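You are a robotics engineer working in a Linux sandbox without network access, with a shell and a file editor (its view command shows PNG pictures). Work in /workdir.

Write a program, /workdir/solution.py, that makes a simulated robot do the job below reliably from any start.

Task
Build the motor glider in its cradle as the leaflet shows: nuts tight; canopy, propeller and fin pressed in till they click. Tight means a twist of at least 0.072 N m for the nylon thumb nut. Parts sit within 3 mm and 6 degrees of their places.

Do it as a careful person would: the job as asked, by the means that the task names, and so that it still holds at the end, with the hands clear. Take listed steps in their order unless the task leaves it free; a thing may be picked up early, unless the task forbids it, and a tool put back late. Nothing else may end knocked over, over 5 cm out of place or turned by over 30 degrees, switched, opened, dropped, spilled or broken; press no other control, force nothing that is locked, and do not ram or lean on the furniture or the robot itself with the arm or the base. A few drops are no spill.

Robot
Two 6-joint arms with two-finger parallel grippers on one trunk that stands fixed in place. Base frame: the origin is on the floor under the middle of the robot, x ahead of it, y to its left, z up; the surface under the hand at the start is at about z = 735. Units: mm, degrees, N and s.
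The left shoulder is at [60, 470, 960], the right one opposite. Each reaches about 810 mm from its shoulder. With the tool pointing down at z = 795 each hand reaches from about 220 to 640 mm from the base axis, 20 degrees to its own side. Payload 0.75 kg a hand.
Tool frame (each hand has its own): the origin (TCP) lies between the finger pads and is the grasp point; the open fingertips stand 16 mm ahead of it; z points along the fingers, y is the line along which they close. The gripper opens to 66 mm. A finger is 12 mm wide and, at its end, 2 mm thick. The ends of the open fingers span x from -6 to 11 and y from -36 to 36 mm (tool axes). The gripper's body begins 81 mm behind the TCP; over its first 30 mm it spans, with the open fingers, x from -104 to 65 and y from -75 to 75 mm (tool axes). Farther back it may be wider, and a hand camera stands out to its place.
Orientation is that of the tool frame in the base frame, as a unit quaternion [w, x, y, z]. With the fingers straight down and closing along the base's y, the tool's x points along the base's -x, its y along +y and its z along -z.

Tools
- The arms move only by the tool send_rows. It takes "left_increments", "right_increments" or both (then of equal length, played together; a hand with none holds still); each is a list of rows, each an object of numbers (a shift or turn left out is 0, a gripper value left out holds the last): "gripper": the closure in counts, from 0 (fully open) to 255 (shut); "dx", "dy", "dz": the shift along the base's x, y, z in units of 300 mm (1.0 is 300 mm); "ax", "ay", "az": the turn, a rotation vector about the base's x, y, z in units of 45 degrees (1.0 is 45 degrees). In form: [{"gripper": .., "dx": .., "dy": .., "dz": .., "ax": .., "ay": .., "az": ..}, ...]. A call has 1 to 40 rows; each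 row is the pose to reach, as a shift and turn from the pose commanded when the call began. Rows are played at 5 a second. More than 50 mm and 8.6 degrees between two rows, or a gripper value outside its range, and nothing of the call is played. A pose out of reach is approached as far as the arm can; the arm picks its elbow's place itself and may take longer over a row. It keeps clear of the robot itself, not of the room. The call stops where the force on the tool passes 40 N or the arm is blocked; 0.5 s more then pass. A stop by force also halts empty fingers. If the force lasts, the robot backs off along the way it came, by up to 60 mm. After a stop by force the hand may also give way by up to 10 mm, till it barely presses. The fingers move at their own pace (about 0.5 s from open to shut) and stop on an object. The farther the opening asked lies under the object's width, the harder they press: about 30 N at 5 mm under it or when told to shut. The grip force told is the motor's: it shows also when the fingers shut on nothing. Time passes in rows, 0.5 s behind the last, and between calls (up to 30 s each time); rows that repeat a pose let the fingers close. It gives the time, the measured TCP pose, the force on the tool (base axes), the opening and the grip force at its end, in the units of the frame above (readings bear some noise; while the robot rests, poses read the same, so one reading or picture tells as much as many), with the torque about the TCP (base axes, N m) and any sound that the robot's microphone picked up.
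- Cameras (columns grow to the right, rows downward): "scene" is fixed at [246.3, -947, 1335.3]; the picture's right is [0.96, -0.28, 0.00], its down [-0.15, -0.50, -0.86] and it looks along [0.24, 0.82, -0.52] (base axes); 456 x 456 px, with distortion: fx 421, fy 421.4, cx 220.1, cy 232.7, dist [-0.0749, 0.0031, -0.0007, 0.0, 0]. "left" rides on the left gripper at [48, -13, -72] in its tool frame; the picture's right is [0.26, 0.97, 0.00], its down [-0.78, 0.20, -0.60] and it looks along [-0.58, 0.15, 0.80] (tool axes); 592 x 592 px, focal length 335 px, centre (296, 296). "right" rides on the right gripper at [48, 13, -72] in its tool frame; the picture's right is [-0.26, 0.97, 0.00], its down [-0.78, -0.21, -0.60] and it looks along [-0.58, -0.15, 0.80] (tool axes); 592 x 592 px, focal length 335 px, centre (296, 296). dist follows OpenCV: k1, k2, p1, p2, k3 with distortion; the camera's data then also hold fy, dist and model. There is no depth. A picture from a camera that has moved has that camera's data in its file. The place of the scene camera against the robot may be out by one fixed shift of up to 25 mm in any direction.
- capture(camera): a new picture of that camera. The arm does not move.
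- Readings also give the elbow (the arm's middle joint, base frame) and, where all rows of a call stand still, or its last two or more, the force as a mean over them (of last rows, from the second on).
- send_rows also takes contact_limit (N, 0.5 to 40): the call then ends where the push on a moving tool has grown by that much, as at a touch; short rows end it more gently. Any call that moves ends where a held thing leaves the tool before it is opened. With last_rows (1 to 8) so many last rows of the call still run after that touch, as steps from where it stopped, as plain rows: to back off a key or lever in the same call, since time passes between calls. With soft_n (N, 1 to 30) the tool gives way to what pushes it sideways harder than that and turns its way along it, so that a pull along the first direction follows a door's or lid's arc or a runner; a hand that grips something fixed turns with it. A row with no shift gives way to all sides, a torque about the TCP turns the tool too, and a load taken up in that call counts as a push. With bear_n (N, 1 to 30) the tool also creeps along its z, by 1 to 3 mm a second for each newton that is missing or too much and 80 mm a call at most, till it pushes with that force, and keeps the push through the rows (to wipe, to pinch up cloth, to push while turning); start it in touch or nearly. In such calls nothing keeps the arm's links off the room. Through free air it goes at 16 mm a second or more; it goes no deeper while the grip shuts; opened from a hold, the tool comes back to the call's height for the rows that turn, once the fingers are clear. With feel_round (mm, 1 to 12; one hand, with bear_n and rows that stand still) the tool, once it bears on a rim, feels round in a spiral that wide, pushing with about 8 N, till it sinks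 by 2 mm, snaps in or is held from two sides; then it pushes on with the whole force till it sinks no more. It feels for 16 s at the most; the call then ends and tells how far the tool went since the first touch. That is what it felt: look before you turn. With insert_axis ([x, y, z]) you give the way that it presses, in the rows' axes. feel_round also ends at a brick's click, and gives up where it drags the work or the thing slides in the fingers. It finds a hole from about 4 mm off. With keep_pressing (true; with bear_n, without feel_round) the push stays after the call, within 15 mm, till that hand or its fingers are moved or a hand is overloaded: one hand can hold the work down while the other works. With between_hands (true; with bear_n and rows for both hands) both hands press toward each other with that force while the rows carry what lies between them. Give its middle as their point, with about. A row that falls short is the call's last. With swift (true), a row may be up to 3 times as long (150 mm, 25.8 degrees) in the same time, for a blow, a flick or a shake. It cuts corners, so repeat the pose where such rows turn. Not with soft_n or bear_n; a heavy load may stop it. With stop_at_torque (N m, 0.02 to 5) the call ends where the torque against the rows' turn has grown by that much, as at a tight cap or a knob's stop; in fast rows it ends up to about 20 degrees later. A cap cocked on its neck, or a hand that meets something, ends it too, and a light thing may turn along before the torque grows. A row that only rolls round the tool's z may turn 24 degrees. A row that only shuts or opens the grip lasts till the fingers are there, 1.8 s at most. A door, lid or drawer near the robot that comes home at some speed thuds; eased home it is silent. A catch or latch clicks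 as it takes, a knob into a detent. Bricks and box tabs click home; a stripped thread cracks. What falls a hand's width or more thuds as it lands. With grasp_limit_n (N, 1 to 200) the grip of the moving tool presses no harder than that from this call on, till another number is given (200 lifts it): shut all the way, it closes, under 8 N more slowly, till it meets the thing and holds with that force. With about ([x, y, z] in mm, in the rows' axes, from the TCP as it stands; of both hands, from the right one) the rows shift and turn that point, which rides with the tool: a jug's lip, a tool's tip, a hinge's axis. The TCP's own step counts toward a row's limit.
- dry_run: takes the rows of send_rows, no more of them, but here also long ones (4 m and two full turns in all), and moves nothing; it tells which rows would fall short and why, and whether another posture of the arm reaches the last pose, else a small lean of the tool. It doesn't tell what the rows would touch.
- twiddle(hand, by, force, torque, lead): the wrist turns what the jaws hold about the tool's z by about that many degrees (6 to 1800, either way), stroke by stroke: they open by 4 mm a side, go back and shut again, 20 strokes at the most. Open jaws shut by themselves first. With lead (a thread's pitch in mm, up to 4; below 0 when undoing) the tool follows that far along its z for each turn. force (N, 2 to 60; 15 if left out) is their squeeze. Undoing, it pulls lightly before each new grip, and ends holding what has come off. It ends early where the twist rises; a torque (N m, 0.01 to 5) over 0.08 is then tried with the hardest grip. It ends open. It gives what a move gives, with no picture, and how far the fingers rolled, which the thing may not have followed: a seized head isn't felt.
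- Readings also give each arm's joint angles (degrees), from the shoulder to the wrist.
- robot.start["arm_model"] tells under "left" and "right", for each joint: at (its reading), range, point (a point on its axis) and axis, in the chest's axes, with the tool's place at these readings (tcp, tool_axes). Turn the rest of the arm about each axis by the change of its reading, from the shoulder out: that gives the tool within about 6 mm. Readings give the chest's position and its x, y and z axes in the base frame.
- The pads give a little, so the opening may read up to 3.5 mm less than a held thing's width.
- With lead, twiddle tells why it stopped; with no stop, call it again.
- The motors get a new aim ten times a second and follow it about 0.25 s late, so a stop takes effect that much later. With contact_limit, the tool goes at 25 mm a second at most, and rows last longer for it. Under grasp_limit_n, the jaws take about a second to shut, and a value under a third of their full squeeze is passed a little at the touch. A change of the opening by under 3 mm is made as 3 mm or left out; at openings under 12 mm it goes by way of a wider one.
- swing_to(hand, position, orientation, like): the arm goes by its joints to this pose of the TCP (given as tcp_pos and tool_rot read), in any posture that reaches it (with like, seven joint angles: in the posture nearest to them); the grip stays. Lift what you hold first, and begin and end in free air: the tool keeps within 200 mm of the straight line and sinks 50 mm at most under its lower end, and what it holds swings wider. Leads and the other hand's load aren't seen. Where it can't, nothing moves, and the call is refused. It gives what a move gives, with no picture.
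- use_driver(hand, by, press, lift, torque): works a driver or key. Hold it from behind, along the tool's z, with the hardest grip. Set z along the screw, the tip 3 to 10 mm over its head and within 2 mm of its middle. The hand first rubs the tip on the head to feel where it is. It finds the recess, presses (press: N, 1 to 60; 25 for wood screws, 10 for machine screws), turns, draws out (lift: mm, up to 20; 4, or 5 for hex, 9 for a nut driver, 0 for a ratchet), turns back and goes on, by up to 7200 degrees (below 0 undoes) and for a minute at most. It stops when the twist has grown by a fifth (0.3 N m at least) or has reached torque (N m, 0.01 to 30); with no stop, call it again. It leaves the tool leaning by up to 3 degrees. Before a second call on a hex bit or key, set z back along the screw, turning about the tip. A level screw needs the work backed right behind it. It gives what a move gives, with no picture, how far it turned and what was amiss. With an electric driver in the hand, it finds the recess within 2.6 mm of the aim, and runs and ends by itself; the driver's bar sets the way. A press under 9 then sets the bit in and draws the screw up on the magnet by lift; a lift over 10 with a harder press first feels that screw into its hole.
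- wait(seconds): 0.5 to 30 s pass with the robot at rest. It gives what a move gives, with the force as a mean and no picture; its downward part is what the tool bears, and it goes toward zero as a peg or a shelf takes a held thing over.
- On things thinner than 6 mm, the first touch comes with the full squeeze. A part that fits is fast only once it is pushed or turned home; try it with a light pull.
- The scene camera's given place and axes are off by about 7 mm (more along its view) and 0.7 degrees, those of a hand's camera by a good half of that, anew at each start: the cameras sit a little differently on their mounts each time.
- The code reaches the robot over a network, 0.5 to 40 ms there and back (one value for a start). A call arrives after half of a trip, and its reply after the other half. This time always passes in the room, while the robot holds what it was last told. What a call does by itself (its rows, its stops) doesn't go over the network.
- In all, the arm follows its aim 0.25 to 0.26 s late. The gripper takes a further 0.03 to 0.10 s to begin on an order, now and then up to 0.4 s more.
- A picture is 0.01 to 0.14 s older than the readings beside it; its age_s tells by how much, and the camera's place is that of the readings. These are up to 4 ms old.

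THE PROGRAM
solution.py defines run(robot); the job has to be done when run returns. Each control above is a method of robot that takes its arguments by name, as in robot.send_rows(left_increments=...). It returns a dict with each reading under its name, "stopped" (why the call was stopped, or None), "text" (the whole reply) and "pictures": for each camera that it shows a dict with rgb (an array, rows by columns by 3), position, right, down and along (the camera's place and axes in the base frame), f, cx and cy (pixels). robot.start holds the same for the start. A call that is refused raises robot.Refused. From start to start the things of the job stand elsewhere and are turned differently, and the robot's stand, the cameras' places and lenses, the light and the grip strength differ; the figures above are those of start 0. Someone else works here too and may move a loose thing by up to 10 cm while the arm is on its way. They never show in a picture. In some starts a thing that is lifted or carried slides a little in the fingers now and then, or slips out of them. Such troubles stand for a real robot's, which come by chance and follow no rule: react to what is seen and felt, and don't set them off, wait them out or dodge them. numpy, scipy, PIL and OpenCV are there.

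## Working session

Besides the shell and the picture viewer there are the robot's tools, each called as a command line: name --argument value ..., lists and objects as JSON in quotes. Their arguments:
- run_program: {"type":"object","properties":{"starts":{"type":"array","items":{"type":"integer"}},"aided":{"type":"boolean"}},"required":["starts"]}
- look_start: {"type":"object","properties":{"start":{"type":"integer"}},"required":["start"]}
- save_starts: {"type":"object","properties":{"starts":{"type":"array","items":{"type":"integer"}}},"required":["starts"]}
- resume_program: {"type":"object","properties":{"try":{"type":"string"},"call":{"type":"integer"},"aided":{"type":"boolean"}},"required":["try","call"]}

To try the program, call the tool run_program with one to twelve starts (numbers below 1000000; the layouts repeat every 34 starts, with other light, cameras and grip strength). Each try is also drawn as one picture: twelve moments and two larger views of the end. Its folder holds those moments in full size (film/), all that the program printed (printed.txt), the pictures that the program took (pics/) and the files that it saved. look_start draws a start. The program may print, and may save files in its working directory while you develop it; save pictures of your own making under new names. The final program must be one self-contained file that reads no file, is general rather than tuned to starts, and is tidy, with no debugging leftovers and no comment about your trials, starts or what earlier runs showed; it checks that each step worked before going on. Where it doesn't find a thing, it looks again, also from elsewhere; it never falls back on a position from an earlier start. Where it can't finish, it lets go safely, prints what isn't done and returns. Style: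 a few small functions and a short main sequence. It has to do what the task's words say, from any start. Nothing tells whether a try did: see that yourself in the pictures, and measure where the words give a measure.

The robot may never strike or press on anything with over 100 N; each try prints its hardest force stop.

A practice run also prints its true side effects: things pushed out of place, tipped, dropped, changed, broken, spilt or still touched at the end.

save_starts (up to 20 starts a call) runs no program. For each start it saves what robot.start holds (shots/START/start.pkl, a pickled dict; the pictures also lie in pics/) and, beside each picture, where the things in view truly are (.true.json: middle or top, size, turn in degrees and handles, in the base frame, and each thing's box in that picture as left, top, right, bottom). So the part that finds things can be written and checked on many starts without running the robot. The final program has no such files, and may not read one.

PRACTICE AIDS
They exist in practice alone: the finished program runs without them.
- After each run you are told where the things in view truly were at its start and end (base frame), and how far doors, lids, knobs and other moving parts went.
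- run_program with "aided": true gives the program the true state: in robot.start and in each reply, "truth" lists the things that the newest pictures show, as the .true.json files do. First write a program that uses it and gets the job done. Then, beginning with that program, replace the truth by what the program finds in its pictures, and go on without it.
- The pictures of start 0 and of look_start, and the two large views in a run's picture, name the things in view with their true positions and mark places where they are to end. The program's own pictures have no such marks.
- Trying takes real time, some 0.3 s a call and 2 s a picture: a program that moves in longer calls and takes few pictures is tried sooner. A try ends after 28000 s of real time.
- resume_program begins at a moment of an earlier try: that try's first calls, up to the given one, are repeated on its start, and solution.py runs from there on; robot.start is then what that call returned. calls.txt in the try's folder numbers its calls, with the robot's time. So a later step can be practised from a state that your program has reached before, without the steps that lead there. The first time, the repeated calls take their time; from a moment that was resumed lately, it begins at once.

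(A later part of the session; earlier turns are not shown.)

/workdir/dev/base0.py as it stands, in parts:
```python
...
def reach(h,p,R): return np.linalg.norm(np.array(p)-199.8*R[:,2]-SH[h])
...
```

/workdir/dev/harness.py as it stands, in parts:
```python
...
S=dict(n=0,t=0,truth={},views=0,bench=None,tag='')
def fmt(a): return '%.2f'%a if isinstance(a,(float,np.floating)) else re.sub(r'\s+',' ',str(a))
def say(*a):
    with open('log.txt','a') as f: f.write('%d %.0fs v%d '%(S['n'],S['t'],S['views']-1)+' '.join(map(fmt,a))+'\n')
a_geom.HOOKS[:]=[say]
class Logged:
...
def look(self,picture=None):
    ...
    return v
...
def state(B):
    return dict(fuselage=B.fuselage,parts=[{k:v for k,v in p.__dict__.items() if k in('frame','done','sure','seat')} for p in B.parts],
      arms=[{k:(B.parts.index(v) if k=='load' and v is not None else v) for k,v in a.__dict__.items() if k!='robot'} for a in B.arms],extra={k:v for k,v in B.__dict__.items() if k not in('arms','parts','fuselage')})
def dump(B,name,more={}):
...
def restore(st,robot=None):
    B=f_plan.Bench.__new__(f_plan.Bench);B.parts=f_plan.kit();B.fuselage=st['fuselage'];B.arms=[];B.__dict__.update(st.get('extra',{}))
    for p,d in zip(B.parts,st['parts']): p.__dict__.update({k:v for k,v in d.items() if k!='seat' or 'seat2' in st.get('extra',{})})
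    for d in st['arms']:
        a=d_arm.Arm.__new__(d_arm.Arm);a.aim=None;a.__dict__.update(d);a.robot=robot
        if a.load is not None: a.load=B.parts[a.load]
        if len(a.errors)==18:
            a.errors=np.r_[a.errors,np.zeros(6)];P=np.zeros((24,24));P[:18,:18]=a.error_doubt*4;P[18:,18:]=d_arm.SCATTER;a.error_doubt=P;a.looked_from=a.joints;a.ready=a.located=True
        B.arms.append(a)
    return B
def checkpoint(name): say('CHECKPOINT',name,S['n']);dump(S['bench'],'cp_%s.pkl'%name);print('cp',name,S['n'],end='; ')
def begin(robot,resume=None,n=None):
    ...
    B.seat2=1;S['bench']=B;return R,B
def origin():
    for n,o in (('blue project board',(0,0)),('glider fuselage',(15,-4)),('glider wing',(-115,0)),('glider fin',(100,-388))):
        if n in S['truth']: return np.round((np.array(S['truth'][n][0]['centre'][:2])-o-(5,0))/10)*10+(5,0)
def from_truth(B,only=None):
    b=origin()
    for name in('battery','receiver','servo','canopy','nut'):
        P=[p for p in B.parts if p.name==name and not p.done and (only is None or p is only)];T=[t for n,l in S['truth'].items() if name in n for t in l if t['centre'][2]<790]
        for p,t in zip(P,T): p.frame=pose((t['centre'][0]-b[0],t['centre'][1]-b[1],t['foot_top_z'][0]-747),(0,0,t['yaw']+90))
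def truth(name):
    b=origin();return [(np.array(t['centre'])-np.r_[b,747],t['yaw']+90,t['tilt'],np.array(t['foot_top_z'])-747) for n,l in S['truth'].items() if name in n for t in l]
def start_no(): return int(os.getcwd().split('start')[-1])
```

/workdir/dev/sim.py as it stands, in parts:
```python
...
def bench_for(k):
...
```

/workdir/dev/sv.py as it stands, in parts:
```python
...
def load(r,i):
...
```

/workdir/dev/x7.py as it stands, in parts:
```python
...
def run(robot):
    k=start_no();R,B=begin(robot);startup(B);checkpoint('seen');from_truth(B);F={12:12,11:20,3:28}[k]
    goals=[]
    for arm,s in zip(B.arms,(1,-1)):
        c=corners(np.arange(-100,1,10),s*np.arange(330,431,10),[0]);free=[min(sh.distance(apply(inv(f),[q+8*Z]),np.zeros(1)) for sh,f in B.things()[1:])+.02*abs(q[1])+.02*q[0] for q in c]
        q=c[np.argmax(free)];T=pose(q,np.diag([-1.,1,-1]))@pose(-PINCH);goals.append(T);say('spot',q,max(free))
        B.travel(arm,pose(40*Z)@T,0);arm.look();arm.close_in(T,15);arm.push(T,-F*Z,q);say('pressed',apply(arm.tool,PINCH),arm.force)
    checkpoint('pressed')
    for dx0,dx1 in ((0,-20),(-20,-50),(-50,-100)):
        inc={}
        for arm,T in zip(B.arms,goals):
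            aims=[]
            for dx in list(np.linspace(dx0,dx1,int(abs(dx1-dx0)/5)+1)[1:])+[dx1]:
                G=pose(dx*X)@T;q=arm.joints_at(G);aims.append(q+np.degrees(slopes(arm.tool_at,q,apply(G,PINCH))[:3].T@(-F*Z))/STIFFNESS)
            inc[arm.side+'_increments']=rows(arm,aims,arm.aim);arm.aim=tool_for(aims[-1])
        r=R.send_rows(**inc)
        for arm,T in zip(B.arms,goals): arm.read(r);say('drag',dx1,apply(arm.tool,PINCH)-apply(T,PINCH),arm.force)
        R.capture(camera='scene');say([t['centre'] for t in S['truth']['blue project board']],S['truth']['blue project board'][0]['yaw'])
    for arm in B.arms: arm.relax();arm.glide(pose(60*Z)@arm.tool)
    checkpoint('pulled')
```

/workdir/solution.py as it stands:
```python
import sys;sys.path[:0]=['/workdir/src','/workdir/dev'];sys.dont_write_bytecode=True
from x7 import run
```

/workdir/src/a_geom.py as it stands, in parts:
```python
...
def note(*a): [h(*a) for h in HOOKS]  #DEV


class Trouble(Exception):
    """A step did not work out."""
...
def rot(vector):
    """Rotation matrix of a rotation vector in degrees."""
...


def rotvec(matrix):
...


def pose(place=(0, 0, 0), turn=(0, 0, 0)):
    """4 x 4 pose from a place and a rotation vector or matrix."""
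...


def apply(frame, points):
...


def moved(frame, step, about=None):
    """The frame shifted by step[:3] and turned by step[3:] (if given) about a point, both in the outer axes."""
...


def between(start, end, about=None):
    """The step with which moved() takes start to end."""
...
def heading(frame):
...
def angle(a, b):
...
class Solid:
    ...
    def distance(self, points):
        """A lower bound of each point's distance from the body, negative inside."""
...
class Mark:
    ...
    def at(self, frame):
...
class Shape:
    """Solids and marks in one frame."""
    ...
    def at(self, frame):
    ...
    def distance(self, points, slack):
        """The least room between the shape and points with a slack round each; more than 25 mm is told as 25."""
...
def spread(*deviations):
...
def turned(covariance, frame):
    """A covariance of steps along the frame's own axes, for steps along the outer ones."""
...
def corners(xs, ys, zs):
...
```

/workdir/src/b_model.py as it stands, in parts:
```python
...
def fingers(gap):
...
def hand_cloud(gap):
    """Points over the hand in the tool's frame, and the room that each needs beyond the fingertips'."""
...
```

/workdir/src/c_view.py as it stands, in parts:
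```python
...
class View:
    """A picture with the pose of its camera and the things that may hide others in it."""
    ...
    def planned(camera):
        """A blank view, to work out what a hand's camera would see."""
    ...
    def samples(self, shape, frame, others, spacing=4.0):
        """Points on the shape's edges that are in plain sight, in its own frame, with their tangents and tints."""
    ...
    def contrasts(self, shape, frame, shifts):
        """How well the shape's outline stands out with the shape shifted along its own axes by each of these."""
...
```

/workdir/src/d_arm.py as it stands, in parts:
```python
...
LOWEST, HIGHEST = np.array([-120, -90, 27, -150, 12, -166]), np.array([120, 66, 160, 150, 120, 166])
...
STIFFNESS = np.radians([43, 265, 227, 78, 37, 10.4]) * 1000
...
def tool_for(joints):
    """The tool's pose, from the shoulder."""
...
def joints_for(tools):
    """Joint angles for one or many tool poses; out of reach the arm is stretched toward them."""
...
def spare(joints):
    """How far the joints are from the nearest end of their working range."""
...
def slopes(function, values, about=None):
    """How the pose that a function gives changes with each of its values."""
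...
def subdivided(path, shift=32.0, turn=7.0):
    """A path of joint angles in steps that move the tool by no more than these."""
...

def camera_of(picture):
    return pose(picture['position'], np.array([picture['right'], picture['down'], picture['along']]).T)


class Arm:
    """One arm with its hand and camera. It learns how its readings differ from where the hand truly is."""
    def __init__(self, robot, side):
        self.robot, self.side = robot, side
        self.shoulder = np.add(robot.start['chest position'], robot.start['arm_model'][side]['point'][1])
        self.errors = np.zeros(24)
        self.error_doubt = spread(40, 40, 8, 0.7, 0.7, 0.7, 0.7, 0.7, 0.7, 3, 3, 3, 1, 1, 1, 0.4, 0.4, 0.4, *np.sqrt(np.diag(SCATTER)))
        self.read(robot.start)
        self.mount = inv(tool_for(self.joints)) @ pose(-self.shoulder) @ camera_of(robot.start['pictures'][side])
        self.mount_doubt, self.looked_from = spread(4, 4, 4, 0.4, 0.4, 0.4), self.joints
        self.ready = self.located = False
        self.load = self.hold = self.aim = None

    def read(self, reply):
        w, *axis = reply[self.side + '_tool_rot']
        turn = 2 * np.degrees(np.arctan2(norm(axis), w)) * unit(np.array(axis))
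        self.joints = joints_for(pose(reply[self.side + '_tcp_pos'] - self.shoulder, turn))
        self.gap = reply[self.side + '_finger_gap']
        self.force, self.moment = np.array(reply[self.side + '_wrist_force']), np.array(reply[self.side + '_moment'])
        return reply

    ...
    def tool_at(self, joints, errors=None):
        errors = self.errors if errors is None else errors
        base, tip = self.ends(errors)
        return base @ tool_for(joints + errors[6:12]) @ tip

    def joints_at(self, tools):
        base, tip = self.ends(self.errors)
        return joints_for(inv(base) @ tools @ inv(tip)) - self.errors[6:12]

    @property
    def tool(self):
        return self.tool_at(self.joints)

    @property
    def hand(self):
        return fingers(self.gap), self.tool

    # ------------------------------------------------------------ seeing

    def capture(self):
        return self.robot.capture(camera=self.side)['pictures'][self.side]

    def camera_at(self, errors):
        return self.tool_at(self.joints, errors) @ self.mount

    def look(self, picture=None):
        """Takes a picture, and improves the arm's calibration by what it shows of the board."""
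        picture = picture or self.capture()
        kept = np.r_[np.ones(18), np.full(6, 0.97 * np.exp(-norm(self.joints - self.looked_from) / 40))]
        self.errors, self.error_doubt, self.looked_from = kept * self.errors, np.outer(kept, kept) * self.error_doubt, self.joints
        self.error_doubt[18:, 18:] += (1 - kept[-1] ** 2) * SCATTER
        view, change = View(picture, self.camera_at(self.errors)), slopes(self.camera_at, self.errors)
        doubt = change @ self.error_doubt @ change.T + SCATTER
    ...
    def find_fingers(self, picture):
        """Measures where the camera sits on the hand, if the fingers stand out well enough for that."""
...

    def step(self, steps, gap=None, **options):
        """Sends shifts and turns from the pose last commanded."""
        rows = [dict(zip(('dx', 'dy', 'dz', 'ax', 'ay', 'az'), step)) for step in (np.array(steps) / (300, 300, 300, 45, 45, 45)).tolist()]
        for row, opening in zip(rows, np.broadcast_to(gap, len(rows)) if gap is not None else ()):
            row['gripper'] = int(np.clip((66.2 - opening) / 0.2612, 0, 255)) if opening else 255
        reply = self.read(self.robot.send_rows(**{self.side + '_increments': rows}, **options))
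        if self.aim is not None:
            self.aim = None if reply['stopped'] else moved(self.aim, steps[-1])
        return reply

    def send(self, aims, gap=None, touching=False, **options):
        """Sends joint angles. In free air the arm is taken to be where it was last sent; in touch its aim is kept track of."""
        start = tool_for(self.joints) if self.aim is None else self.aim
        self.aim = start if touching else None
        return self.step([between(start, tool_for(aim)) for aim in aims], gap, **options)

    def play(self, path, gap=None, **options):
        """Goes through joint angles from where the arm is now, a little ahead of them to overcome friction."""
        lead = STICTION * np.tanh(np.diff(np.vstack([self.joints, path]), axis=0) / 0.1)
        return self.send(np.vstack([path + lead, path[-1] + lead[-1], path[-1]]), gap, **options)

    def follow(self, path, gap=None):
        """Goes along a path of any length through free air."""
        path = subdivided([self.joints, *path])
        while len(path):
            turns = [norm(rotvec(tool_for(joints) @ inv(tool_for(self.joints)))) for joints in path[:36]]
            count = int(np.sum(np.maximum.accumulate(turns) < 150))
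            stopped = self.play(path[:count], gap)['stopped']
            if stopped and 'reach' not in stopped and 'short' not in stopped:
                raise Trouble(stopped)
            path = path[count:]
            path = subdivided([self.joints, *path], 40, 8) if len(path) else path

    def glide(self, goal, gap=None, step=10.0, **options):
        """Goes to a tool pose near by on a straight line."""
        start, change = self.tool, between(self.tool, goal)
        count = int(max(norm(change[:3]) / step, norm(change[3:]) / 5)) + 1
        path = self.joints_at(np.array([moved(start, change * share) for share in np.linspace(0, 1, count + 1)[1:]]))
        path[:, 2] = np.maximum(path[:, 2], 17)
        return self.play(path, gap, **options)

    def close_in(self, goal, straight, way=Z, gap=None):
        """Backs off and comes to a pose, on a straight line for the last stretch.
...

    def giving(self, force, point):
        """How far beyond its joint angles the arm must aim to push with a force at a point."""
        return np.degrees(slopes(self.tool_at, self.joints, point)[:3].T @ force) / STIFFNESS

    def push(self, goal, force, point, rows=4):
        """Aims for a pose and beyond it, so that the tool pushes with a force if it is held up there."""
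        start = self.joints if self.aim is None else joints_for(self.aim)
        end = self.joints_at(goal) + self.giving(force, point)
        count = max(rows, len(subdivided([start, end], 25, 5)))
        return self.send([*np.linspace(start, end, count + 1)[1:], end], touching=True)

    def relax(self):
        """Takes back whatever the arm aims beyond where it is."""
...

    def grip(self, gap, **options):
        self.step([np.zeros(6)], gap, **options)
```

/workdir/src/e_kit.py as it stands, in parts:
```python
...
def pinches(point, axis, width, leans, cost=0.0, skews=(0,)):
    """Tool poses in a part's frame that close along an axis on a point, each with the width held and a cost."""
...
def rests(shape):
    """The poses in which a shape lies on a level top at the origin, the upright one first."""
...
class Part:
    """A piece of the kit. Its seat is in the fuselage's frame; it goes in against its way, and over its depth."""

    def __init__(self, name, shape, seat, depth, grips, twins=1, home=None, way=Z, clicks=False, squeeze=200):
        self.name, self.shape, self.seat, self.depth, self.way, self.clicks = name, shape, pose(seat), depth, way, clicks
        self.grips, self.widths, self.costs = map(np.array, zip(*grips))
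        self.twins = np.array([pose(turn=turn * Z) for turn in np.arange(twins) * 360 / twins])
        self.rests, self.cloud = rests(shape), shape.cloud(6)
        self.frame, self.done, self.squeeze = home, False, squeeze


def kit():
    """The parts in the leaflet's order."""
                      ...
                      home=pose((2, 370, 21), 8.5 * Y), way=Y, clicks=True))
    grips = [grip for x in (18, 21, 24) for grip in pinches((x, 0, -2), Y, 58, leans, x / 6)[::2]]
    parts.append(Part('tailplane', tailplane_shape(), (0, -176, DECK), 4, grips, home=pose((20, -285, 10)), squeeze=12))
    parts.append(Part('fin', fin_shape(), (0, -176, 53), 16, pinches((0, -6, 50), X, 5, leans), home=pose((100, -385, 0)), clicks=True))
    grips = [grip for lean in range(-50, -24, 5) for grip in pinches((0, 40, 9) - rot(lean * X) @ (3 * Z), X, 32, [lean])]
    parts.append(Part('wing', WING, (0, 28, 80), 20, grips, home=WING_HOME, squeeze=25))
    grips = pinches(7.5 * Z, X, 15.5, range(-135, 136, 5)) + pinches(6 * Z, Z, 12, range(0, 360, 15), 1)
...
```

```bash
cd /workdir; cp -r src src_bak2; python - <<'E'
import re
def sub(f,a,b,n=1):
    s=open(f).read();assert a in s,(f,a);open(f,'w').write(s.replace(a,b) if n==0 else s.replace(a,b,n))
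f='src/d_arm.py'
sub(f,'''def camera_of(picture):''','''def as_rows(steps):
    return [dict(zip(('dx', 'dy', 'dz', 'ax', 'ay', 'az'), step)) for step in (np.array(steps) / (300, 300, 300, 45, 45, 45)).tolist()]


def camera_of(picture):''')
sub(f,'''        self.gap = reply[self.side + '_finger_gap']
''','''        self.gap, self.squeeze = reply[self.side + '_finger_gap'], reply[self.side + '_grip_force']
''')
sub(f,'''    @property
    def hand(self):
        return fingers(self.gap), self.tool
''','''    @property
    def hand(self):
        return fingers(self.gap), self.tool

    @property
    def board(self):
        """The board's pose in the robot's base frame."""
        return inv(self.ends(self.errors)[0] @ pose(-self.shoulder))

    def board_moved(self, shift):
        """Allows for a move of the board that is known only roughly."""
        levers = np.zeros((24, 3))
        levers[:2, :2], levers[:3, 2], levers[5, 2] = np.eye(2), np.radians(np.cross(Z, self.ends(self.errors)[0][:3, 3])), 1
        self.errors[:3] -= shift
        self.error_doubt = self.error_doubt + levers @ spread(30, 15, 3) @ levers.T
''')
sub(f,'''        rows = [dict(zip(('dx', 'dy', 'dz', 'ax', 'ay', 'az'), step)) for step in (np.array(steps) / (300, 300, 300, 45, 45, 45)).tolist()]
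        for row''','''        rows = as_rows(steps)
        for row''')
sub(f,'''    def step(self, steps, gap=None, **options):''','''    def step(self, steps, gap=None):''')
sub(f,'''rows}, **options))
        if self.aim is not None:
            self.aim = None if reply['stopped'] else moved(self.aim, steps[-1])
        return reply
''','''rows}))
        stopped = reply['stopped']
        if self.aim is not None:
            self.aim = None if stopped else moved(self.aim, steps[-1])
        if stopped and 'reach' not in stopped and 'short' not in stopped:
            raise Trouble(stopped)
        return reply
''')
sub(f,"touching=False, **options):","touching=False):")
sub(f,"for aim in aims], gap, **options)","for aim in aims], gap)")
sub(f,"def play(self, path, gap=None, **options):","def play(self, path, gap=None):")
sub(f,"path[-1]]), gap, **options)","path[-1]]), gap)")
sub(f,'''            stopped = self.play(path[:count], gap)['stopped']
            if stopped and 'reach' not in stopped and 'short' not in stopped:
                raise Trouble(stopped)
''','''            self.play(path[:count], gap)
''')
sub(f,"def glide(self, goal, gap=None, step=10.0, **options):","def glide(self, goal, gap=None):")
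sub(f,"norm(change[:3]) / step,","norm(change[:3]) / 10,")
sub(f,"return self.play(path, gap, **options)","self.play(path, gap)")
sub(f,'''    def giving(self, force, point):
        """How far beyond its joint angles the arm must aim to push with a force at a point."""
        return np.degrees(slopes(self.tool_at, self.joints, point)[:3].T @ force) / STIFFNESS
''','''    def pushing(self, tool, force, point):
        """The joint angles to aim for so that the tool, if it is held up at a pose, pushes with a force at a point."""
        joints = self.joints_at(tool)
        return joints + np.degrees(slopes(self.tool_at, joints, point)[:3].T @ force) / STIFFNESS
''')
sub(f,'''        """Aims for a pose and beyond it, so that the tool pushes with a force if it is held up there."""
        start = self.joints if self.aim is None else joints_for(self.aim)
        end = self.joints_at(goal) + self.giving(force, point)
''','''        start, end = self.joints if self.aim is None else joints_for(self.aim), self.pushing(goal, force, point)
''')
sub(f,'''    def grip(self, gap, **options):
        self.step([np.zeros(6)], gap, **options)''','''    def grip(self, gap):
        self.step([np.zeros(6)], gap)''')

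f='src/e_kit.py'
sub(f,'''    """A piece of the kit. Its seat is in the fuselage's frame; it goes in against its way, and over its depth."""
''','''    """A piece of the kit. Its seat is in the fuselage's frame; it goes in against its way, and over its depth.

    Twins are the turns that leave it looking the same. The fingers close to the gap 'shut' on it; foam gives under them.
    """
''')
sub(f,"clicks=False, squeeze=200):","clicks=False, foam=False, shut=0):")
sub(f,"self.frame, self.done, self.squeeze = home, False, squeeze","self.frame, self.home, self.done, self.foam, self.shut = home, home, False, foam, shut")
sub(f,"pinches((x, 0, -2), Y, 58, leans, x / 6)","pinches((x, 0, -2.5), Y, 59, leans, x / 6)")
sub(f,"squeeze=12","foam=True, shut=47")
sub(f,"pinches((0, -6, 50), X, 5, leans), home=pose((100, -385, 0)), clicks=True))","pinches((0, -3, 32), X, 5, leans), home=pose((100, -385, 0)),\n                      clicks=True, foam=True))")
sub(f,"squeeze=25","foam=True")
E
cat > src/f_plan.py <<'E'
from e_kit import *  #DEV


# ---------------------------------------------------------------- planning

def room(things, points, slack=0.0):
    """The least room between some points and the things."""
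    return min(shape.distance(apply(inv(frame), points), np.broadcast_to(slack, len(points))) for shape, frame in things)


def assembled(parts):
    """The fuselage with these parts in their seats."""
    shapes = [FUSELAGE] + [part.shape.at(part.seat) for part in parts]
    return Shape([solid for shape in shapes for solid in shape.solids], [mark for shape in shapes for mark in shape.marks])


class Bench:
    """The arms and what is known of the things on the table."""

    def __init__(self, robot):
        self.robot, self.arms = robot, [Arm(robot, side) for side in ('left', 'right')]
        self.parts, self.glider, self.fuselage = kit(), FUSELAGE, FUSELAGE_HOME

    def set_done(self, part, done):
        part.done = done
        self.glider = assembled([part for part in self.parts if part.done])

    def things(self, but=None):
        away = [but] + [arm.load for arm in self.arms]
        lying = [(part.shape, part.frame) for part in self.parts if part not in away and not part.done and part.frame is not None]
        return [(GROUND, pose()), (STANDS, pose()), (self.glider, self.fuselage)] + lying

    def opening(self, part, frame, hold, width):
        """How far the fingers can open round a part that lies at a frame without touching anything, or None."""
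        points, slack = hand_cloud(width + 1.5)
        if room([(part.shape, inv(hold))], points) < 0 or room(self.things(part), apply(frame @ hold, points), slack) < 1:
            return None
        for gap in np.minimum(width + np.array([22, 14, 7]), 66):
            points, slack = hand_cloud(gap)
            if room(self.things(part), apply(frame @ hold, points), slack) > (gap - width) / 8:
                return gap
        return None

    def hold_costs(self, part, frames, way=Z):
        """How awkward each grip is for each arm with the part at each frame; inf where it is out of reach."""
        tools = np.asarray(frames)[:, None] @ part.grips
        leans = np.degrees(np.arccos(np.clip(-tools[..., 2, 2], -1, 1)))
        fair = leans < np.where(tools[..., 2, 0] > 0, 46, 56)
        costs = np.full((len(frames), len(self.arms), len(part.grips)), np.inf)
        for index, arm in enumerate(self.arms):
            left = np.minimum(spare(arm.joints_at(tools[fair])), spare(arm.joints_at(pose(way * (part.depth + 8)) @ tools[fair])))
            costs[:, index][fair] = np.where(left > 0, (leans[fair] / 25) ** 2 + 8 / (np.abs(left) + 4), np.inf)
        return costs + part.costs

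    def spots(self, part, count=36):
        """Free places on the board for putting a part down, clear of the finished glider, and how crowded each is."""
        half = norm(part.shape.high - part.shape.low) / 2
        places = corners(np.arange(-145, 130, 15), np.arange(-420, 421, 30), [0])
        things = self.things(part)[1:] + [(assembled(self.parts), self.fuselage)]
        free = np.min([solid.distance(apply(inv(frame), places + lift * Z)) for shape, frame in things for solid in shape.solids
                       for lift in (8, 50, 90)], 0)
        free = np.minimum(np.minimum(free, 70), (BOARD_HALF - np.abs(places[:, :2])).min(1) + 8) - half
        chosen = []
        for index in np.argsort(-free):
            if free[index] > 6 and all(norm(places[index] - places[other]) > 70 for other in chosen):
                chosen.append(index)
        return places[chosen][:count], 25 / (free[chosen][:count] + 10)

    def chain(self, part, frames, costs, starts, goals):
        """The cheapest way from one of the first frames to one of the last, as (from, to, arm, grip) for each carry."""
        checked = {}
        while True:
            ends = np.where(np.arange(len(frames)) >= len(frames) - goals, 0, np.inf)
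            stages = []
            for _ in range(3):
                totals = costs + ends[:, None, None]
                finish = costs + totals.min(0)
                stages.append((totals.argmin(0), finish))
                ends = np.minimum(ends, finish.min((1, 2)) + 5)
                ends[:starts] = np.inf
            here = int(finish[:starts].min((1, 2)).argmin())
            if np.isinf(finish[here].min()):
                return None
            carries = []
            while here < len(frames) - goals:
                targets, finish = stages.pop()
                arm, grip = np.unravel_index(finish[here].argmin(), finish[here].shape)
                carries.append((here, targets[arm, grip], arm, grip))
                here = targets[arm, grip]
            for node, grip in [(node, grip) for *nodes, _, grip in carries for node in nodes]:
                if (node, grip) not in checked:
                    checked[node, grip] = self.opening(part, frames[node], part.grips[grip], part.widths[grip])
                if checked[node, grip] is None:
                    costs[node, :, grip] = np.inf
                    break
            else:
                return carries

    def plan(self, part, direct=True):
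        """The next carry toward a part's seat, by way of a free place if need be or if it isn't to be direct.

        Gives the arm, the grip, the frames it goes from and to, and whether that is the seat; None if there is no way.
        """
        starts, goals = part.frame @ part.twins, self.fuselage @ part.seat @ part.twins
        first, last = self.hold_costs(part, starts), self.hold_costs(part, goals, part.way)
        last[:, :, np.abs(part.grips[:, :3, 1]).max(1) < 0.999] = np.inf
        frames, costs = np.r_[starts, goals], np.r_[first, last]
        carries = self.chain(part, frames, costs, len(starts), len(goals)) if direct else None
        for lying in ([part.rests[:1], part.rests[:3]] if carries is None and part.home is None else []):
            places, crowded = self.spots(part)
            stops = np.array([pose(place, turn * Z) @ rest for place in places for turn in range(0, 360, 30) for rest in lying]).reshape(-1, 4, 4)
            middle = self.hold_costs(part, stops) + np.repeat(crowded, 12 * len(lying))[:, None, None]
            frames, costs = np.r_[starts, stops, goals], np.r_[first, middle, last].astype('f4')
            carries = self.chain(part, frames, costs, len(starts), len(goals))
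            if carries:
                break
        if carries is None:
            return None
        start, end, arm, grip = carries[0]
        return self.arms[arm], grip, frames[start], frames[end], len(carries) == 1

    def route(self, arm, goal, gap):
        """Joint angles that lead to the goal's, over whatever is in the way."""
        points = np.r_[hand_cloud(gap)[0][::4], np.zeros((0, 3)) if arm.load is None else apply(arm.hold, arm.load.cloud)]

        def clearance(joints):
            return room(self.things(), apply(arm.tool_at(joints), points))

        needed = min(20, clearance(arm.joints) - 1, clearance(goal) - 1)
        for lift in (0, 4, 8, 14, 22, 32):
            up = np.array([0, -lift, 0, 0, 0, 0])
            path = [arm.joints + up, goal + up, goal] if lift else [goal]
            over = subdivided([arm.joints + up, goal + up], 15, 6)
            if all(clearance(joints) > (20 if lift else needed) for joints in over):
                break
        return path

    def travel(self, arm, goal, gap=None):
        """Takes a hand to a pose in free air; the other hand makes way first."""
        other = self.arms[arm is self.arms[0]]
        if min(norm((other.tool - tool)[:2, 3]) for tool in np.linspace(arm.tool, goal, 6)) < 330 and not other.parked:
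            self.park(other)
        joints = np.clip(arm.joints_at(goal), LOWEST - 4, HIGHEST + 4)
        arm.follow(self.route(arm, joints, arm.gap if gap is None else max(gap, arm.gap)), gap)

    def park(self, arm):
        if not arm.parked:
            arm.follow(self.route(arm, arm.rest, 66), 66 if arm.load is None else None)
E
python - <<'E'
def sub(f,a,b,n=1):
    s=open(f).read();assert a in s,(f,a);open(f,'w').write(s.replace(a,b) if n==0 else s.replace(a,b,n))
f='/workdir/src/d_arm.py'
sub(f,'''        self.errors = np.zeros(24)
''','''        self.rest = np.array([-8 if side == 'left' else 8, -8, 95, 0, 85, 0])
        self.errors = np.zeros(24)
''')
sub(f,'''    @property
    def board(self):''','''    @property
    def parked(self):
        return norm(self.joints - self.rest) < 6

    @property
    def board(self):''')
E
cd dev; python - <<'E'
from sim import *
B,b=bench_for(0)
for a in B.arms: print(a.tool_at(a.rest)[:3,3],a.board[:3,3],a.shoulder)
E
```

```text
[-53.74 492.04 336.21] [455. -70. 747.] [ 60. 470. 960.]
[ -53.74 -352.04  336.21] [455. -70. 747.] [  60. -470.  960.]
```

```bash
cd /workdir; sed -i 's/< 330 and not other.parked:/< 400:/' src/f_plan.py; cat > src/g_find.py <<'E'
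from f_plan import *  #DEV


# ---------------------------------------------------------------- finding and measuring

def screens(bench, arm, but=None):
    """What may hide a part from an arm's camera."""
    held = [] if arm.load in (None, but) else [(arm.load.shape, arm.tool @ arm.hold)]
    return bench.things(but)[1:] + [arm.hand] + held


def looking_at(arm, target, distance, azimuth, elevation):
    """The tool's pose with its camera that far from a target, looking down on it."""
    turn = rot(azimuth * Z) @ rot((elevation + 127) * Y)
    return pose(target - distance * rot(azimuth * Z) @ rot(elevation * Y) @ X - turn @ arm.mount[:3, 3], turn)


def find_bearings(bench, arm, count):
    """Looks at the board from several sides until the arm knows where it stands."""
    side = np.array([1, 1 if arm.side == 'left' else -1, 1])
    for target, azimuth, elevation, gap in 2 * [((-20, 120, 0), -45, 60, 66), ((0, 300, 0), 15, 70, 30), ((20, 330, 0), -10, 50, 66),
                                                ((-60, 40, 0), -60, 70, 66), ((-80, 250, 0), -25, 75, 66)]:
        bench.travel(arm, looking_at(arm, side * target, 300, side[1] * azimuth, elevation), gap if arm.ready else 66)
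        picture = arm.capture()
        arm.find_fingers(picture)
        arm.look(picture)
        count -= arm.located
        if count == 0:
            return
    raise Trouble('the board is not found')


def measure(bench, arm, view, part):
    """Refines where a resting part is; tells whether it is there."""
    middle = apply(part.frame, part.shape.middle)
    frame, _, agree, expected = view.fit(part.shape, part.frame, spread(4, 4, 0.2, 0.3, 0.3, 8), screens(bench, arm, part), (12, 6, 3, 2), middle)
    note('measure', part.name, agree, expected, between(part.frame, frame, middle))  #DEV
    if agree > max(12, 0.55 * expected):
        part.frame = frame
        return True
    return False


def squashed(arm):
    """The shape of the held part; foam is narrower in the grip."""
    if not arm.load.foam:
        return arm.load.shape
    return arm.load.shape.at(np.diag([*(1 + (min((arm.gap + 1) / arm.width, 1) - 1) * arm.hold[1, :3].round() ** 2), 1]))


def measure_load(bench, arm, view, doubt):
    """Refines how a part sits in the fingers, searching farther where it has slipped."""
    tool, part, shape = arm.tool, arm.load, squashed(arm)
    pinch, others = apply(tool, PINCH), screens(bench, arm, part)
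    fits = [view.fit(shape, tool @ arm.hold, turned(doubt, tool), others, (10, 5, 3, 2), pinch)]
    if fits[0][2] < 0.8 * fits[0][3]:
        shifts = corners(np.arange(-9, 10, 1.5), [0], np.arange(-6, 10, 1.5))
        holds = [moved(arm.hold, np.r_[0, 0, 0, turn * Y], PINCH) for turn in range(-24, 25, 4)]
        scores = np.array([view.contrasts(shape, tool @ hold, shifts @ hold[:3, :3]) for hold in holds])
        turn, shift = np.unravel_index(scores.argmax(), scores.shape)
        fits.append(view.fit(shape, tool @ moved(holds[turn], shifts[shift]), turned(spread(2, 1, 2, 2, 4, 2), tool), others, (8, 5, 3, 2), pinch))
    frame, _, agree, expected = max(fits, key=lambda fit: fit[2] / (fit[3] + 10) * (1.1 if fit is fits[0] else 1))
    note('load', part.name, [fit[2:] for fit in fits], between(arm.hold, inv(tool) @ frame, PINCH))  #DEV
    if agree > max(12, 0.45 * expected):
        arm.hold = inv(tool) @ frame


def measure_glider(bench, arm, view, point, slid, sunk):
    """Refines where the glider lies; it has a little play in its cradle and gives under a push."""
    others = [thing for thing in screens(bench, arm) if thing[0] is not bench.glider]
    guess = moved(FUSELAGE_HOME, bench.fuselage[1, 3] * Y)
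    frame, _, agree, expected = view.fit(bench.glider, guess, spread(0.7, slid, sunk, sunk / 4, 0.7, 0.2), others, (10, 5, 3, 2), point)
    note('glider', agree, expected, between(FUSELAGE_HOME, frame, point))  #DEV
    if agree > max(20, 0.5 * expected):
        bench.fuselage = frame


def is_seated(bench, arm, view, part, proud=0):
    """Measures a part that has been let go, and tells whether it is in its seat or at most that far out of it."""
    middle = apply(part.frame, part.shape.middle)
    measure_glider(bench, arm, view, middle, 1.5, 0.3)
    seat = bench.fuselage @ part.seat
    fits = [view.fit(part.shape, guess, spread(1.5, 1.5, 1.5, 3, 3, 3), screens(bench, arm, part), (10, 5, 3, 2), middle)
            for guess in (pose(proud * Z) @ seat, part.frame)]
    frame, _, agree, expected = max(fits, key=lambda fit: fit[2])
    miss = between(seat, frame, middle)
    note('seated', part.name, [fit[2:] for fit in fits], miss)  #DEV
    part.frame = frame if agree > max(12, 0.5 * expected) else None
    miss[2] -= np.clip(miss[2], 0, proud)
    return part.frame is not None and norm(miss[:3]) < 2.5 and norm(miss[3:5] if len(part.twins) > 2 else miss[3:]) < 5 + proud
E
cat > src/h_job.py <<'E'
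from g_find import *  #DEV


# ---------------------------------------------------------------- taking and putting down

def rehearse(arm, goal, straight, way=Z):
    """Practises an approach short of its end, until the hand arrives on the mark."""
    for attempt in range(4):
        arm.close_in(goal, straight, way)
        miss = arm.miss(goal, apply(goal, PINCH))
        note('rehearsed', miss)  #DEV
        if norm(miss[:3]) < 2.5:
            break


def arrive(arm, goal, straight):
    """Comes down to a pose, again if the hand ends off the mark."""
    for attempt in range(5):
        arm.close_in(goal, straight)
        miss = arm.miss(goal, apply(goal, PINCH))
        note('arrived', miss, arm.force)  #DEV
        if norm(miss[:3]) < 1.6 + 0.3 * attempt:
            break


def holds(arm):
    return arm.squeeze > 3 and max(1, arm.width - (16 if arm.load.foam else 4.5)) < arm.gap < arm.width + 3


def pick(bench, arm, part, grip):
    """Takes a part off the table."""
    hold, width = part.grips[grip], part.widths[grip]
    pinch, points = apply(part.frame @ hold, PINCH), apply(part.frame, part.cloud)
    rise = points[norm((points - pinch)[:, :2], axis=1) < 45, 2].max() - pinch[2] + 6
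    bench.travel(arm, pose((rise + 10) * Z) @ part.frame @ hold @ pose(-25 * Z), bench.opening(part, part.frame, hold, width))
    for rehearsed in (False, True):
        if not measure(bench, arm, arm.look(), part):
            part.frame = None
            raise Trouble(f'the {part.name} is not where it was')
        if not rehearsed:
            rehearse(arm, pose((rise + 2) * Z) @ part.frame @ hold, rise)
    arrive(arm, part.frame @ hold, rise)
    arm.grip(part.shut)
    arm.step([np.zeros(6)] * 2)
    arm.load, arm.hold, arm.width = part, inv(arm.tool) @ part.frame, width
    note('gripped', arm.gap, arm.squeeze, width, between(hold, inv(arm.hold))[:3], arm.force)  #DEV
    if not holds(arm):
        raise Trouble(f'the {part.name} was missed')
    measure_load(bench, arm, arm.look(), spread(2, 2, 1, 1, 1, 3))
    arm.glide(pose((part.depth + 15) * Z) @ arm.tool)


def release(bench, arm):
    """Opens the fingers and draws them clear."""
    part = arm.load
    part.frame, arm.load = arm.tool @ arm.hold, None
    arm.grip(bench.opening(part, part.frame, inv(arm.hold), arm.width) or arm.width + 7)
    arm.glide(pose(35 * Z) @ arm.tool)


def look_at_load(bench, arm, doubt):
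    view = arm.look()
    if not holds(arm):
        raise Trouble(f'the {arm.load.name} has slipped out')
    measure_load(bench, arm, view, doubt)
    return view


def put_down(bench, arm, frame):
    """Sets the held part down on the board."""
    bench.travel(arm, pose(40 * Z) @ frame @ inv(arm.hold))
    look_at_load(bench, arm, spread(0.7, 0.3, 0.7, 0.3, 1, 0.3))
    goal = frame @ inv(arm.hold)
    rehearse(arm, pose(12 * Z) @ goal, 12)
    arm.close_in(pose(-Z) @ goal, 12)
    arm.push(goal, -Z, frame[:3, 3], 2)
    arm.relax()
    part = arm.load
    release(bench, arm)
    part.frame = moved(frame, (part.frame - frame)[:3, 3] * (1, 1, 0))


# ---------------------------------------------------------------- seating

def seat_at(bench, part, height):
    return bench.fuselage @ pose(part.way * height) @ part.seat


def holding(bench, arm, height):
    """The tool's pose with the held part that far out of its seat."""
    return seat_at(bench, arm.load, height) @ inv(arm.hold)


def offset(bench, arm):
    """How far the held part is out of its seat, and how far beside it."""
    shift = between(seat_at(bench, arm.load, 0), arm.tool @ arm.hold)[:3]
    return shift @ arm.load.way, shift - shift @ arm.load.way * arm.load.way


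def check_load(bench, arm, slid, sunk):
    """Measures the held part and the glider from where the hand is."""
    view = look_at_load(bench, arm, spread(0.7, 0.3, 0.7, 0.5, 2, 0.3))
    measure_glider(bench, arm, view, seat_at(bench, arm.load, arm.load.depth)[:3, 3], slid, sunk)
    note('offset', *offset(bench, arm), rotvec(arm.tool @ arm.hold @ inv(seat_at(bench, arm.load, 0))))  #DEV


def peephole(bench, arm):
    """A pose near the seat in which the held part hides little of it."""
    part, mouth, choices = arm.load, seat_at(bench, arm.load, arm.load.depth)[:3, 3], []
    for shift in ((0, 0, 25), (-30, 0, 25), (30, 0, 25), (0, -45, 30), (0, 45, 30), (0, 70, 25)):
        tool = pose(shift) @ holding(bench, arm, part.depth + 5)
        view = View.planned(tool @ arm.mount)
        points, tangents, _ = view.samples(bench.glider, bench.fuselage, [(part.shape, tool @ arm.hold), (fingers(arm.gap), tool)])
        weights = 1 / (1 + (norm(apply(bench.fuselage, points) - mouth, axis=1) / 60) ** 2)
        free = room(bench.things(), apply(tool @ arm.hold, part.cloud)) > 10 and spare(arm.joints_at(tool)) > -4
        choices.append((min(*(weights @ tangents[:, :2] ** 2), 12) - norm(shift) / 15 + 100 * free, tool))
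    return max(choices, key=lambda choice: choice[0])[1]


def hover(bench, arm):
    """Measures the seat, and brings the held part in front of it."""
    part = arm.load
    bench.travel(arm, peephole(bench, arm))
    check_load(bench, arm, 3, 0.3)
    tool = holding(bench, arm, 0)
    if room(bench.things(), apply(tool, hand_cloud(arm.gap)[0])) < -1 or spare(arm.joints_at(tool)) < -8:
        raise Trouble(f'the {part.name} sits badly in the fingers')
    rehearse(arm, holding(bench, arm, part.depth + 7), 12, part.way)
    check_load(bench, arm, 0.3, 0.3)


def enter(bench, arm):
    """Offers the held part to its seat a few times; tells whether it went in instead of meeting the rim."""
    part, allowance = arm.load, np.zeros(3)
    height = max(part.depth - 7, -2)
    for attempt in range(6):
        arm.close_in(pose(allowance) @ holding(bench, arm, height), 12 - allowance @ part.way, part.way)
        out, aside = offset(bench, arm)
        note('peck', out - height, aside, arm.force)  #DEV
        allowance = 0.4 * aside + (out - height) * part.way
        likely = out < height + 3 and (height > 0 or norm(aside) < 1.1)
        if likely or attempt == 2:
            check_load(bench, arm, 1, 2)
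            if (likely or height > 0) and offset(bench, arm)[0] < height + 3.8:
                return True
    arm.glide(pose(20 * part.way) @ arm.tool)
    return False


def press(bench, arm):
    """Pushes the held part home: lightly, or harder and harder until it clicks."""
    part, clicked = arm.load, False
    for force in np.arange(3, 34, 2.5) if part.clicks else [2]:
        clicked = bool(arm.push(holding(bench, arm, 0), -force * part.way, seat_at(bench, part, 0)[:3, 3], 2).get('heard'))
        note('push', force, *offset(bench, arm), arm.force)  #DEV
        if clicked:
            break
    arm.relax()
    if part.clicks and not clicked:
        raise Trouble(f'the {part.name} does not click')


# ---------------------------------------------------------------- the board

def fingertip(point, lean):
    """The pose of the shut fingers at a point, leaning away from the robot."""
    turn = rot((180 - lean) * Y)
    return pose(point - turn @ PINCH, turn)


def poise(bench, arm, points, stroke):
    """Brings the shut fingers over the best of some points, from which they can go on by a stroke; gives their pose there."""
    cloud, slack = hand_cloud(0)
    choices = []
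    for point, lean in itertools.product(points, range(0, 46, 5)):
        tool = fingertip(point, lean)
        left = min(spare(arm.joints_at(pose(shift) @ tool)) for shift in (25 * Z, stroke))
        if left > 0:
            choices.append((lean / 10 + 8 / (left + 4) - abs(point[1]) / 100, tool))
    for _, tool in sorted(choices, key=lambda choice: choice[0]):
        if room(bench.things()[1:], apply(tool, cloud), slack) > 15:
            bench.travel(arm, pose(50 * Z) @ tool, 0)
            arm.look()
            rehearse(arm, pose(25 * Z) @ tool, 10)
            return tool
    raise Trouble('there is no free place to touch the board')


def slide_board(bench, goal):
    """Slides the board toward or away from the robot, with the fingertips of both hands on an edge."""
    for attempt in range(4):
        before = [arm.board for arm in bench.arms]
        distance = goal - np.mean(before, 0)[0, 3]
        note('board', before[0][:3, 3], before[1][:3, 3], heading(before[0]), heading(before[1]))  #DEV
        if abs(distance) < 15 or attempt == 3:
            return abs(distance) < 35
        way, rows = np.sign(distance) * X, {}
        for arm, side in zip(bench.arms, (1, -1)):
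            stroke = (distance + 11 * way[0]) * X
            tool = poise(bench, arm, corners([-217 * way[0]], side * np.arange(220, 431, 15), [-BOARD_THICKNESS]), stroke)
            moves = [(share * Z, 0 * Z) for share in (18, 11, 5, 0)]
            moves += [(share * stroke, 7 * way * min(5 * share, 1) - 3 * Z) for share in np.r_[np.linspace(0, 1, 24), 1, 1]]
            moves += [(stroke - 5 * way + share * Z, 0 * Z) for share in (0, 0, 15, 35, 55, 55)]
            aims = [arm.pushing(pose(shift) @ tool, force, apply(tool, PINCH) + shift) for shift, force in moves]
            rows[arm.side + '_increments'] = as_rows([between(tool_for(arm.joints), tool_for(aim)) for aim in aims])
        reply = bench.robot.send_rows(**rows)
        for arm in bench.arms:
            arm.read(reply)
            arm.board_moved(distance * X)
        for part in bench.parts:
            if part.home is None and part.frame is not None and apply(part.frame, part.shape.points)[:, 2].min() < -2:
                part.frame = None
        for arm in bench.arms:
            find_bearings(bench, arm, 1)


def hold_board(bench, arm):
    """Presses the board down with the shut fingers, so that it stays put under a push from the side."""
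    tool = poise(bench, arm, corners(np.arange(-90, 91, 15), np.arange(-420, -239, 15), [0]), 0 * Z)
    arm.close_in(tool, 15)
    arm.push(tool, -25 * Z, apply(tool, PINCH))


# ---------------------------------------------------------------- the nuts

def roll(arm, turns, gaps):
    """Rolls the wrist through angles from where it was last sent, with a gap between the fingers for each."""
    axis = tool_for(arm.joints)[:3, 2]
    arm.step([np.r_[0, 0, 0, turn * axis] for turn in turns], gaps)


def straddle(bench, nut):
    """Brings the open fingers of the handier arm down round a nut on its stud; gives that arm."""
    centre, choices = seat_at(bench, nut, 11)[:3, 3], []
    for arm, lean, skew in itertools.product(bench.arms, range(0, 36, 2), (0, -25, 25)):
        azimuth = arm.joints_at(fingertip(centre, 0))[0] + skew
        turn = rot(azimuth * Z) @ rot((180 - lean) * Y)
        tool = pose(centre - turn @ (PINCH - 1.2 * X), turn)
        if spare(arm.joints_at(pose(20 * Z) @ tool)) > 3:
            choices.append((lean + abs(skew) / 5, arm, tool))
    if not choices:
        raise Trouble('the nut cannot be reached')
    _, arm, tool = min(choices, key=lambda choice: choice[0])
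    bench.travel(arm, pose(35 * Z) @ tool, 24)
    measure_glider(bench, arm, arm.look(), centre, 1, 0.3)
    tool = pose(seat_at(bench, nut, 11)[:3, 3] - centre) @ tool
    rehearse(arm, pose(12 * Z) @ tool, 12)
    arrive(arm, tool, 12)
    return arm


def resists(arm):
    """Twists the nut firmly from the wrist's middle position, and tells whether it holds out against that."""
    roll(arm, (-23, -46, -46, -46), (22, 22, 22, 10))
    twists = []
    for _ in range(2):
        roll(arm, (6, 12, 12), 10)
        twists.append(-arm.moment @ tool_for(arm.joints)[:3, 2])
    note('twist', twists, arm.gap, arm.squeeze)  #DEV
    roll(arm, (0, 22), (22, 22))
    return max(twists) > 0.11


def tighten(bench, nut):
    """Runs a nut down its stud with strokes of the wrist, until it has twice stood up to a firm twist."""
    arm, firm = straddle(bench, nut), 0
    roll(arm, (17, 34), 22)
    for batch in range(24):
        roll(arm, 5 * [0, -23, -46, -68, -68, -46, -23, 0], 5 * (4 * [22] + 4 * [12 if firm else 13.6]))
        note('strokes', arm.gap, arm.squeeze, apply(arm.tool, PINCH), arm.force, arm.moment)  #DEV
        if not 14 < arm.gap < 19:
            break
        if batch > 7:
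            firm = firm + 1 if resists(arm) else 0
        if firm == 2:
            break
    roll(arm, (0, 0, -17, -34), 24)
    arm.glide(pose(35 * Z) @ arm.tool)
    if firm < 2 or not is_seated(bench, arm, arm.look(), nut):
        raise Trouble('the nut is not tight')
E
cat > src/i_main.py <<'E'
from h_job import *  #DEV


# ---------------------------------------------------------------- the job

HANDY = 455


def carry(bench, part, direct=True):
    """Picks a part up. Gives the arm if its grip suits the seat; else puts the part where it can be taken better."""
    if part.frame is None:
        search(bench, [part])
    plan = bench.plan(part, direct)
    if plan is None:
        raise Trouble(f'the {part.name} cannot be reached')
    arm, grip, part.frame, goal, last = plan
    note('PLAN', part.name, arm.side, grip, last, angle((part.frame @ part.grips[grip])[:3, 2], -Z), angle((goal @ part.grips[grip])[:3, 2], -Z), goal[:3, 3])  #DEV
    pick(bench, arm, part, grip)
    if last:
        part.seat = pose(part.seat[:3, 3], (inv(bench.fuselage) @ goal)[:3, :3])
        return arm
    put_down(bench, arm, goal)
    return None


def seat(bench, arm):
    """Puts the held part in its seat and lets go; tells whether it is there."""
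    part, other = arm.load, bench.arms[arm is bench.arms[0]]
    if part.way @ Z == 0:
        hold_board(bench, other)
    for attempt in range(3):
        hover(bench, arm)
        note('CP', 'over%d' % bench.parts.index(part))  #DEV
        if enter(bench, arm):
            break
    else:
        raise Trouble(f'the {part.name} does not go in')
    press(bench, arm)
    release(bench, arm)
    if other.aim is not None:
        withdraw(other)
    return is_seated(bench, arm, arm.look(), part, 5 * (part.name == 'nut'))


def withdraw(arm):
    arm.relax()
    arm.glide(pose(40 * Z) @ arm.tool)


def install(bench, part):
    for attempt in range(5):
        arm = carry(bench, part)
        if arm:
            break
    if not arm or not seat(bench, arm):
        raise Trouble(f'the {part.name} is not in its seat')
    if part.name == 'nut':
        note('CP', 'on%d' % bench.parts.index(part))  #DEV
        tighten(bench, part)
    bench.set_done(part, True)
    note('CP', 'done%d' % bench.parts.index(part))  #DEV
E
cat > dev/x9.py <<'E'
from harness import *
import i_main
from i_main import *
def search(B,parts):
    B.robot.capture(camera='scene');from_truth(B)
i_main.search=search
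def wake(B):
    for arm in B.arms:
        p=B.robot.start['pictures'][arm.side];arm.find_fingers(p);arm.look(p)
    for arm in B.arms: find_bearings(B,arm,3)
def tell(B):
    B.robot.capture(camera='scene');say('TRUTH',[(n.split()[-1][:4],np.round(t[0]).astype(int).tolist(),int(t[1]),t[2]) for n in('fuselage','batt','rece','servo','canopy','prop','tailpl','fin','wing','nut') for t in truth(n)])
def run(robot):
    k=start_no();R,B=begin(robot)
    try:
        wake(B);from_truth(B);home=np.mean([a.board[0,3] for a in B.arms]);checkpoint('seen')
        say('slid',slide_board(B,HANDY));checkpoint('pulled');search(B,[]);say(S['truth']['blue project board'][0])
        for i in PLAN[k]:
            install(B,B.parts[i]);tell(B)
        say('slid',slide_board(B,home));tell(B)
    except Trouble as t: say('TROUBLE',t);print('TROUBLE',t)
PLAN={12:(8,9),11:(6,7),3:(4,5),7:(6,7),27:(4,5),6:(6,7)}
E
python - <<'E'
def sub(f,a,b,n=1):
    s=open(f).read();assert a in s,(f,a);open(f,'w').write(s.replace(a,b) if n==0 else s.replace(a,b,n))
f='/workdir/dev/harness.py'
sub(f,"def say(*a):\n","def say(*a):\n    if a[0]=='CP': return checkpoint(a[1])\n")
sub(f,";print('cp',name,S['n'],end='; ')","")
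sub(f,"if k not in('arms','parts','fuselage')","if k not in('arms','parts','fuselage','robot','glider')")
sub(f,"        B.arms.append(a)\n","        B.arms.append(a)\n    B.robot=robot;B.glider=f_plan.assembled([p for p in B.parts if p.done])\n")
sub(f,"""def origin():
    for n,o in (('blue project board',(0,0)),('glider fuselage',(15,-4)),('glider wing',(-115,0)),('glider fin',(100,-388))):
        if n in S['truth']: return np.round((np.array(S['truth'][n][0]['centre'][:2])-o-(5,0))/10)*10+(5,0)
""","""def board():
    t=S['truth']['blue project board'][0];return pose((*t['centre'][:2],747),(0,0,(t['yaw']+180)%180-90))
""")
sub(f,"    b=origin()\n    for name","    b=inv(board())\n    for name")
sub(f,"p.frame=pose((t['centre'][0]-b[0],t['centre'][1]-b[1],t['foot_top_z'][0]-747),(0,0,t['yaw']+90))","p.frame=b@pose((*t['centre'][:2],t['foot_top_z'][0]),(0,0,t['yaw']+90))")
sub(f,"b=origin();return [(np.array(t['centre'])-np.r_[b,747],t['yaw']+90,","b=inv(board());return [(apply(b,t['centre']),t['yaw']+90+heading(b),")
E
grep -l 'blue project board' shots/*/pics/*.true.json | cut -d/ -f2 | sort -u | wc -l; python - <<'E'
import json,glob
for k in (12,11,3,7,27,6):
    for f in sorted(glob.glob(f'/workdir/shots/{k}/pics/*.true.json')):
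        T=json.load(open(f))['things'];print(k,f[-20:],[t['name'].split()[-1][:4] for t in T], [ (t['centre'],t['yaw']) for t in T if 'board' in t['name']])
E
```

```text
32
12 s/000_left.true.json ['batt', 'rece', 'serv', 'serv', 'wing', 'tail', 'cano', 'nut', 'fin', 'prop', 'fuse', 'boar'] [([555.0, -20.0, 771.0], -90.0)]
12 /000_right.true.json ['batt', 'rece', 'serv', 'serv', 'wing', 'tail', 'cano', 'nut', 'fin', 'prop', 'fuse', 'boar'] [([555.0, -20.0, 771.0], -90.0)]
12 /000_scene.true.json ['batt', 'rece', 'serv', 'serv', 'wing', 'tail', 'cano', 'nut', 'fin', 'prop', 'fuse', 'boar'] [([555.0, -20.0, 771.0], -90.0)]
11 s/000_left.true.json ['batt', 'rece', 'serv', 'serv', 'wing', 'tail', 'cano', 'nut', 'nut', 'fin', 'prop', 'fuse', 'boar'] [([555.0, -20.0, 771.0], -90.0)]
11 /000_right.true.json ['batt', 'rece', 'serv', 'serv', 'wing', 'tail', 'cano', 'nut', 'nut', 'fin', 'prop', 'fuse', 'boar'] [([555.0, -20.0, 771.0], -90.0)]
11 /000_scene.true.json ['batt', 'rece', 'serv', 'serv', 'wing', 'tail', 'cano', 'nut', 'nut', 'fin', 'prop', 'fuse', 'boar'] [([555.0, -20.0, 771.0], -90.0)]
3 s/000_left.true.json ['batt', 'rece', 'serv', 'serv', 'wing', 'tail', 'cano', 'nut', 'nut', 'fin', 'prop', 'fuse', 'boar'] [([555.0, -20.0, 771.0], -90.0)]
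3 /000_right.true.json ['batt', 'rece', 'serv', 'serv', 'wing', 'tail', 'cano', 'nut', 'nut', 'fin', 'prop', 'fuse', 'boar'] [([555.0, -20.0, 771.0], -90.0)]
3 /000_scene.true.json ['batt', 'rece', 'serv', 'serv', 'wing', 'tail', 'cano', 'nut', 'nut', 'fin', 'prop', 'fuse', 'boar'] [([555.0, -20.0, 771.0], -90.0)]
7 s/000_left.true.json ['batt', 'rece', 'serv', 'serv', 'wing', 'tail', 'cano', 'nut', 'nut', 'fin', 'prop', 'fuse', 'boar'] [([505.0, -20.0, 771.0], -90.0)]
7 /000_right.true.json ['batt', 'rece', 'serv', 'serv', 'wing', 'tail', 'cano', 'nut', 'nut', 'fin', 'prop', 'fuse', 'boar'] [([505.0, -20.0, 771.0], -90.0)]
7 /000_scene.true.json ['batt', 'rece', 'serv', 'serv', 'wing', 'tail', 'cano', 'nut', 'nut', 'fin', 'prop', 'fuse', 'boar'] [([505.0, -20.0, 771.0], -90.0)]
27 s/000_left.true.json ['batt', 'rece', 'serv', 'serv', 'wing', 'tail', 'cano', 'nut', 'nut', 'fin', 'prop', 'fuse', 'boar'] [([555.0, 80.0, 771.0], -90.0)]
27 /000_right.true.json ['batt', 'rece', 'serv', 'serv', 'wing', 'tail', 'cano', 'nut', 'nut', 'fin', 'prop', 'fuse', 'boar'] [([555.0, 80.0, 771.0], -90.0)]
27 /000_scene.true.json ['batt', 'rece', 'serv', 'serv', 'wing', 'tail', 'cano', 'nut', 'nut', 'fin', 'prop', 'fuse', 'boar'] [([555.0, 80.0, 771.0], -90.0)]
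6 s/000_left.true.json ['batt', 'rece', 'serv', 'serv', 'wing', 'tail', 'cano', 'nut', 'fin', 'prop', 'fuse', 'boar'] [([455.0, -70.0, 771.0], -90.0)]
6 /000_right.true.json ['batt', 'rece', 'serv', 'serv', 'wing', 'tail', 'cano', 'nut', 'fin', 'prop', 'fuse', 'boar'] [([455.0, -70.0, 771.0], -90.0)]
6 /000_scene.true.json ['batt', 'rece', 'serv', 'serv', 'wing', 'tail', 'cano', 'nut', 'fin', 'prop', 'fuse', 'boar'] [([455.0, -70.0, 771.0], -90.0)]
```

```bash
cd /workdir; sed -i 's/from x[0-9]* import/from x9 import/' solution.py; cat solution.py; cd dev; python -c "import x9"
```

```text
import sys;sys.path[:0]=['/workdir/src','/workdir/dev'];sys.dont_write_bytecode=True
from x9 import run
```

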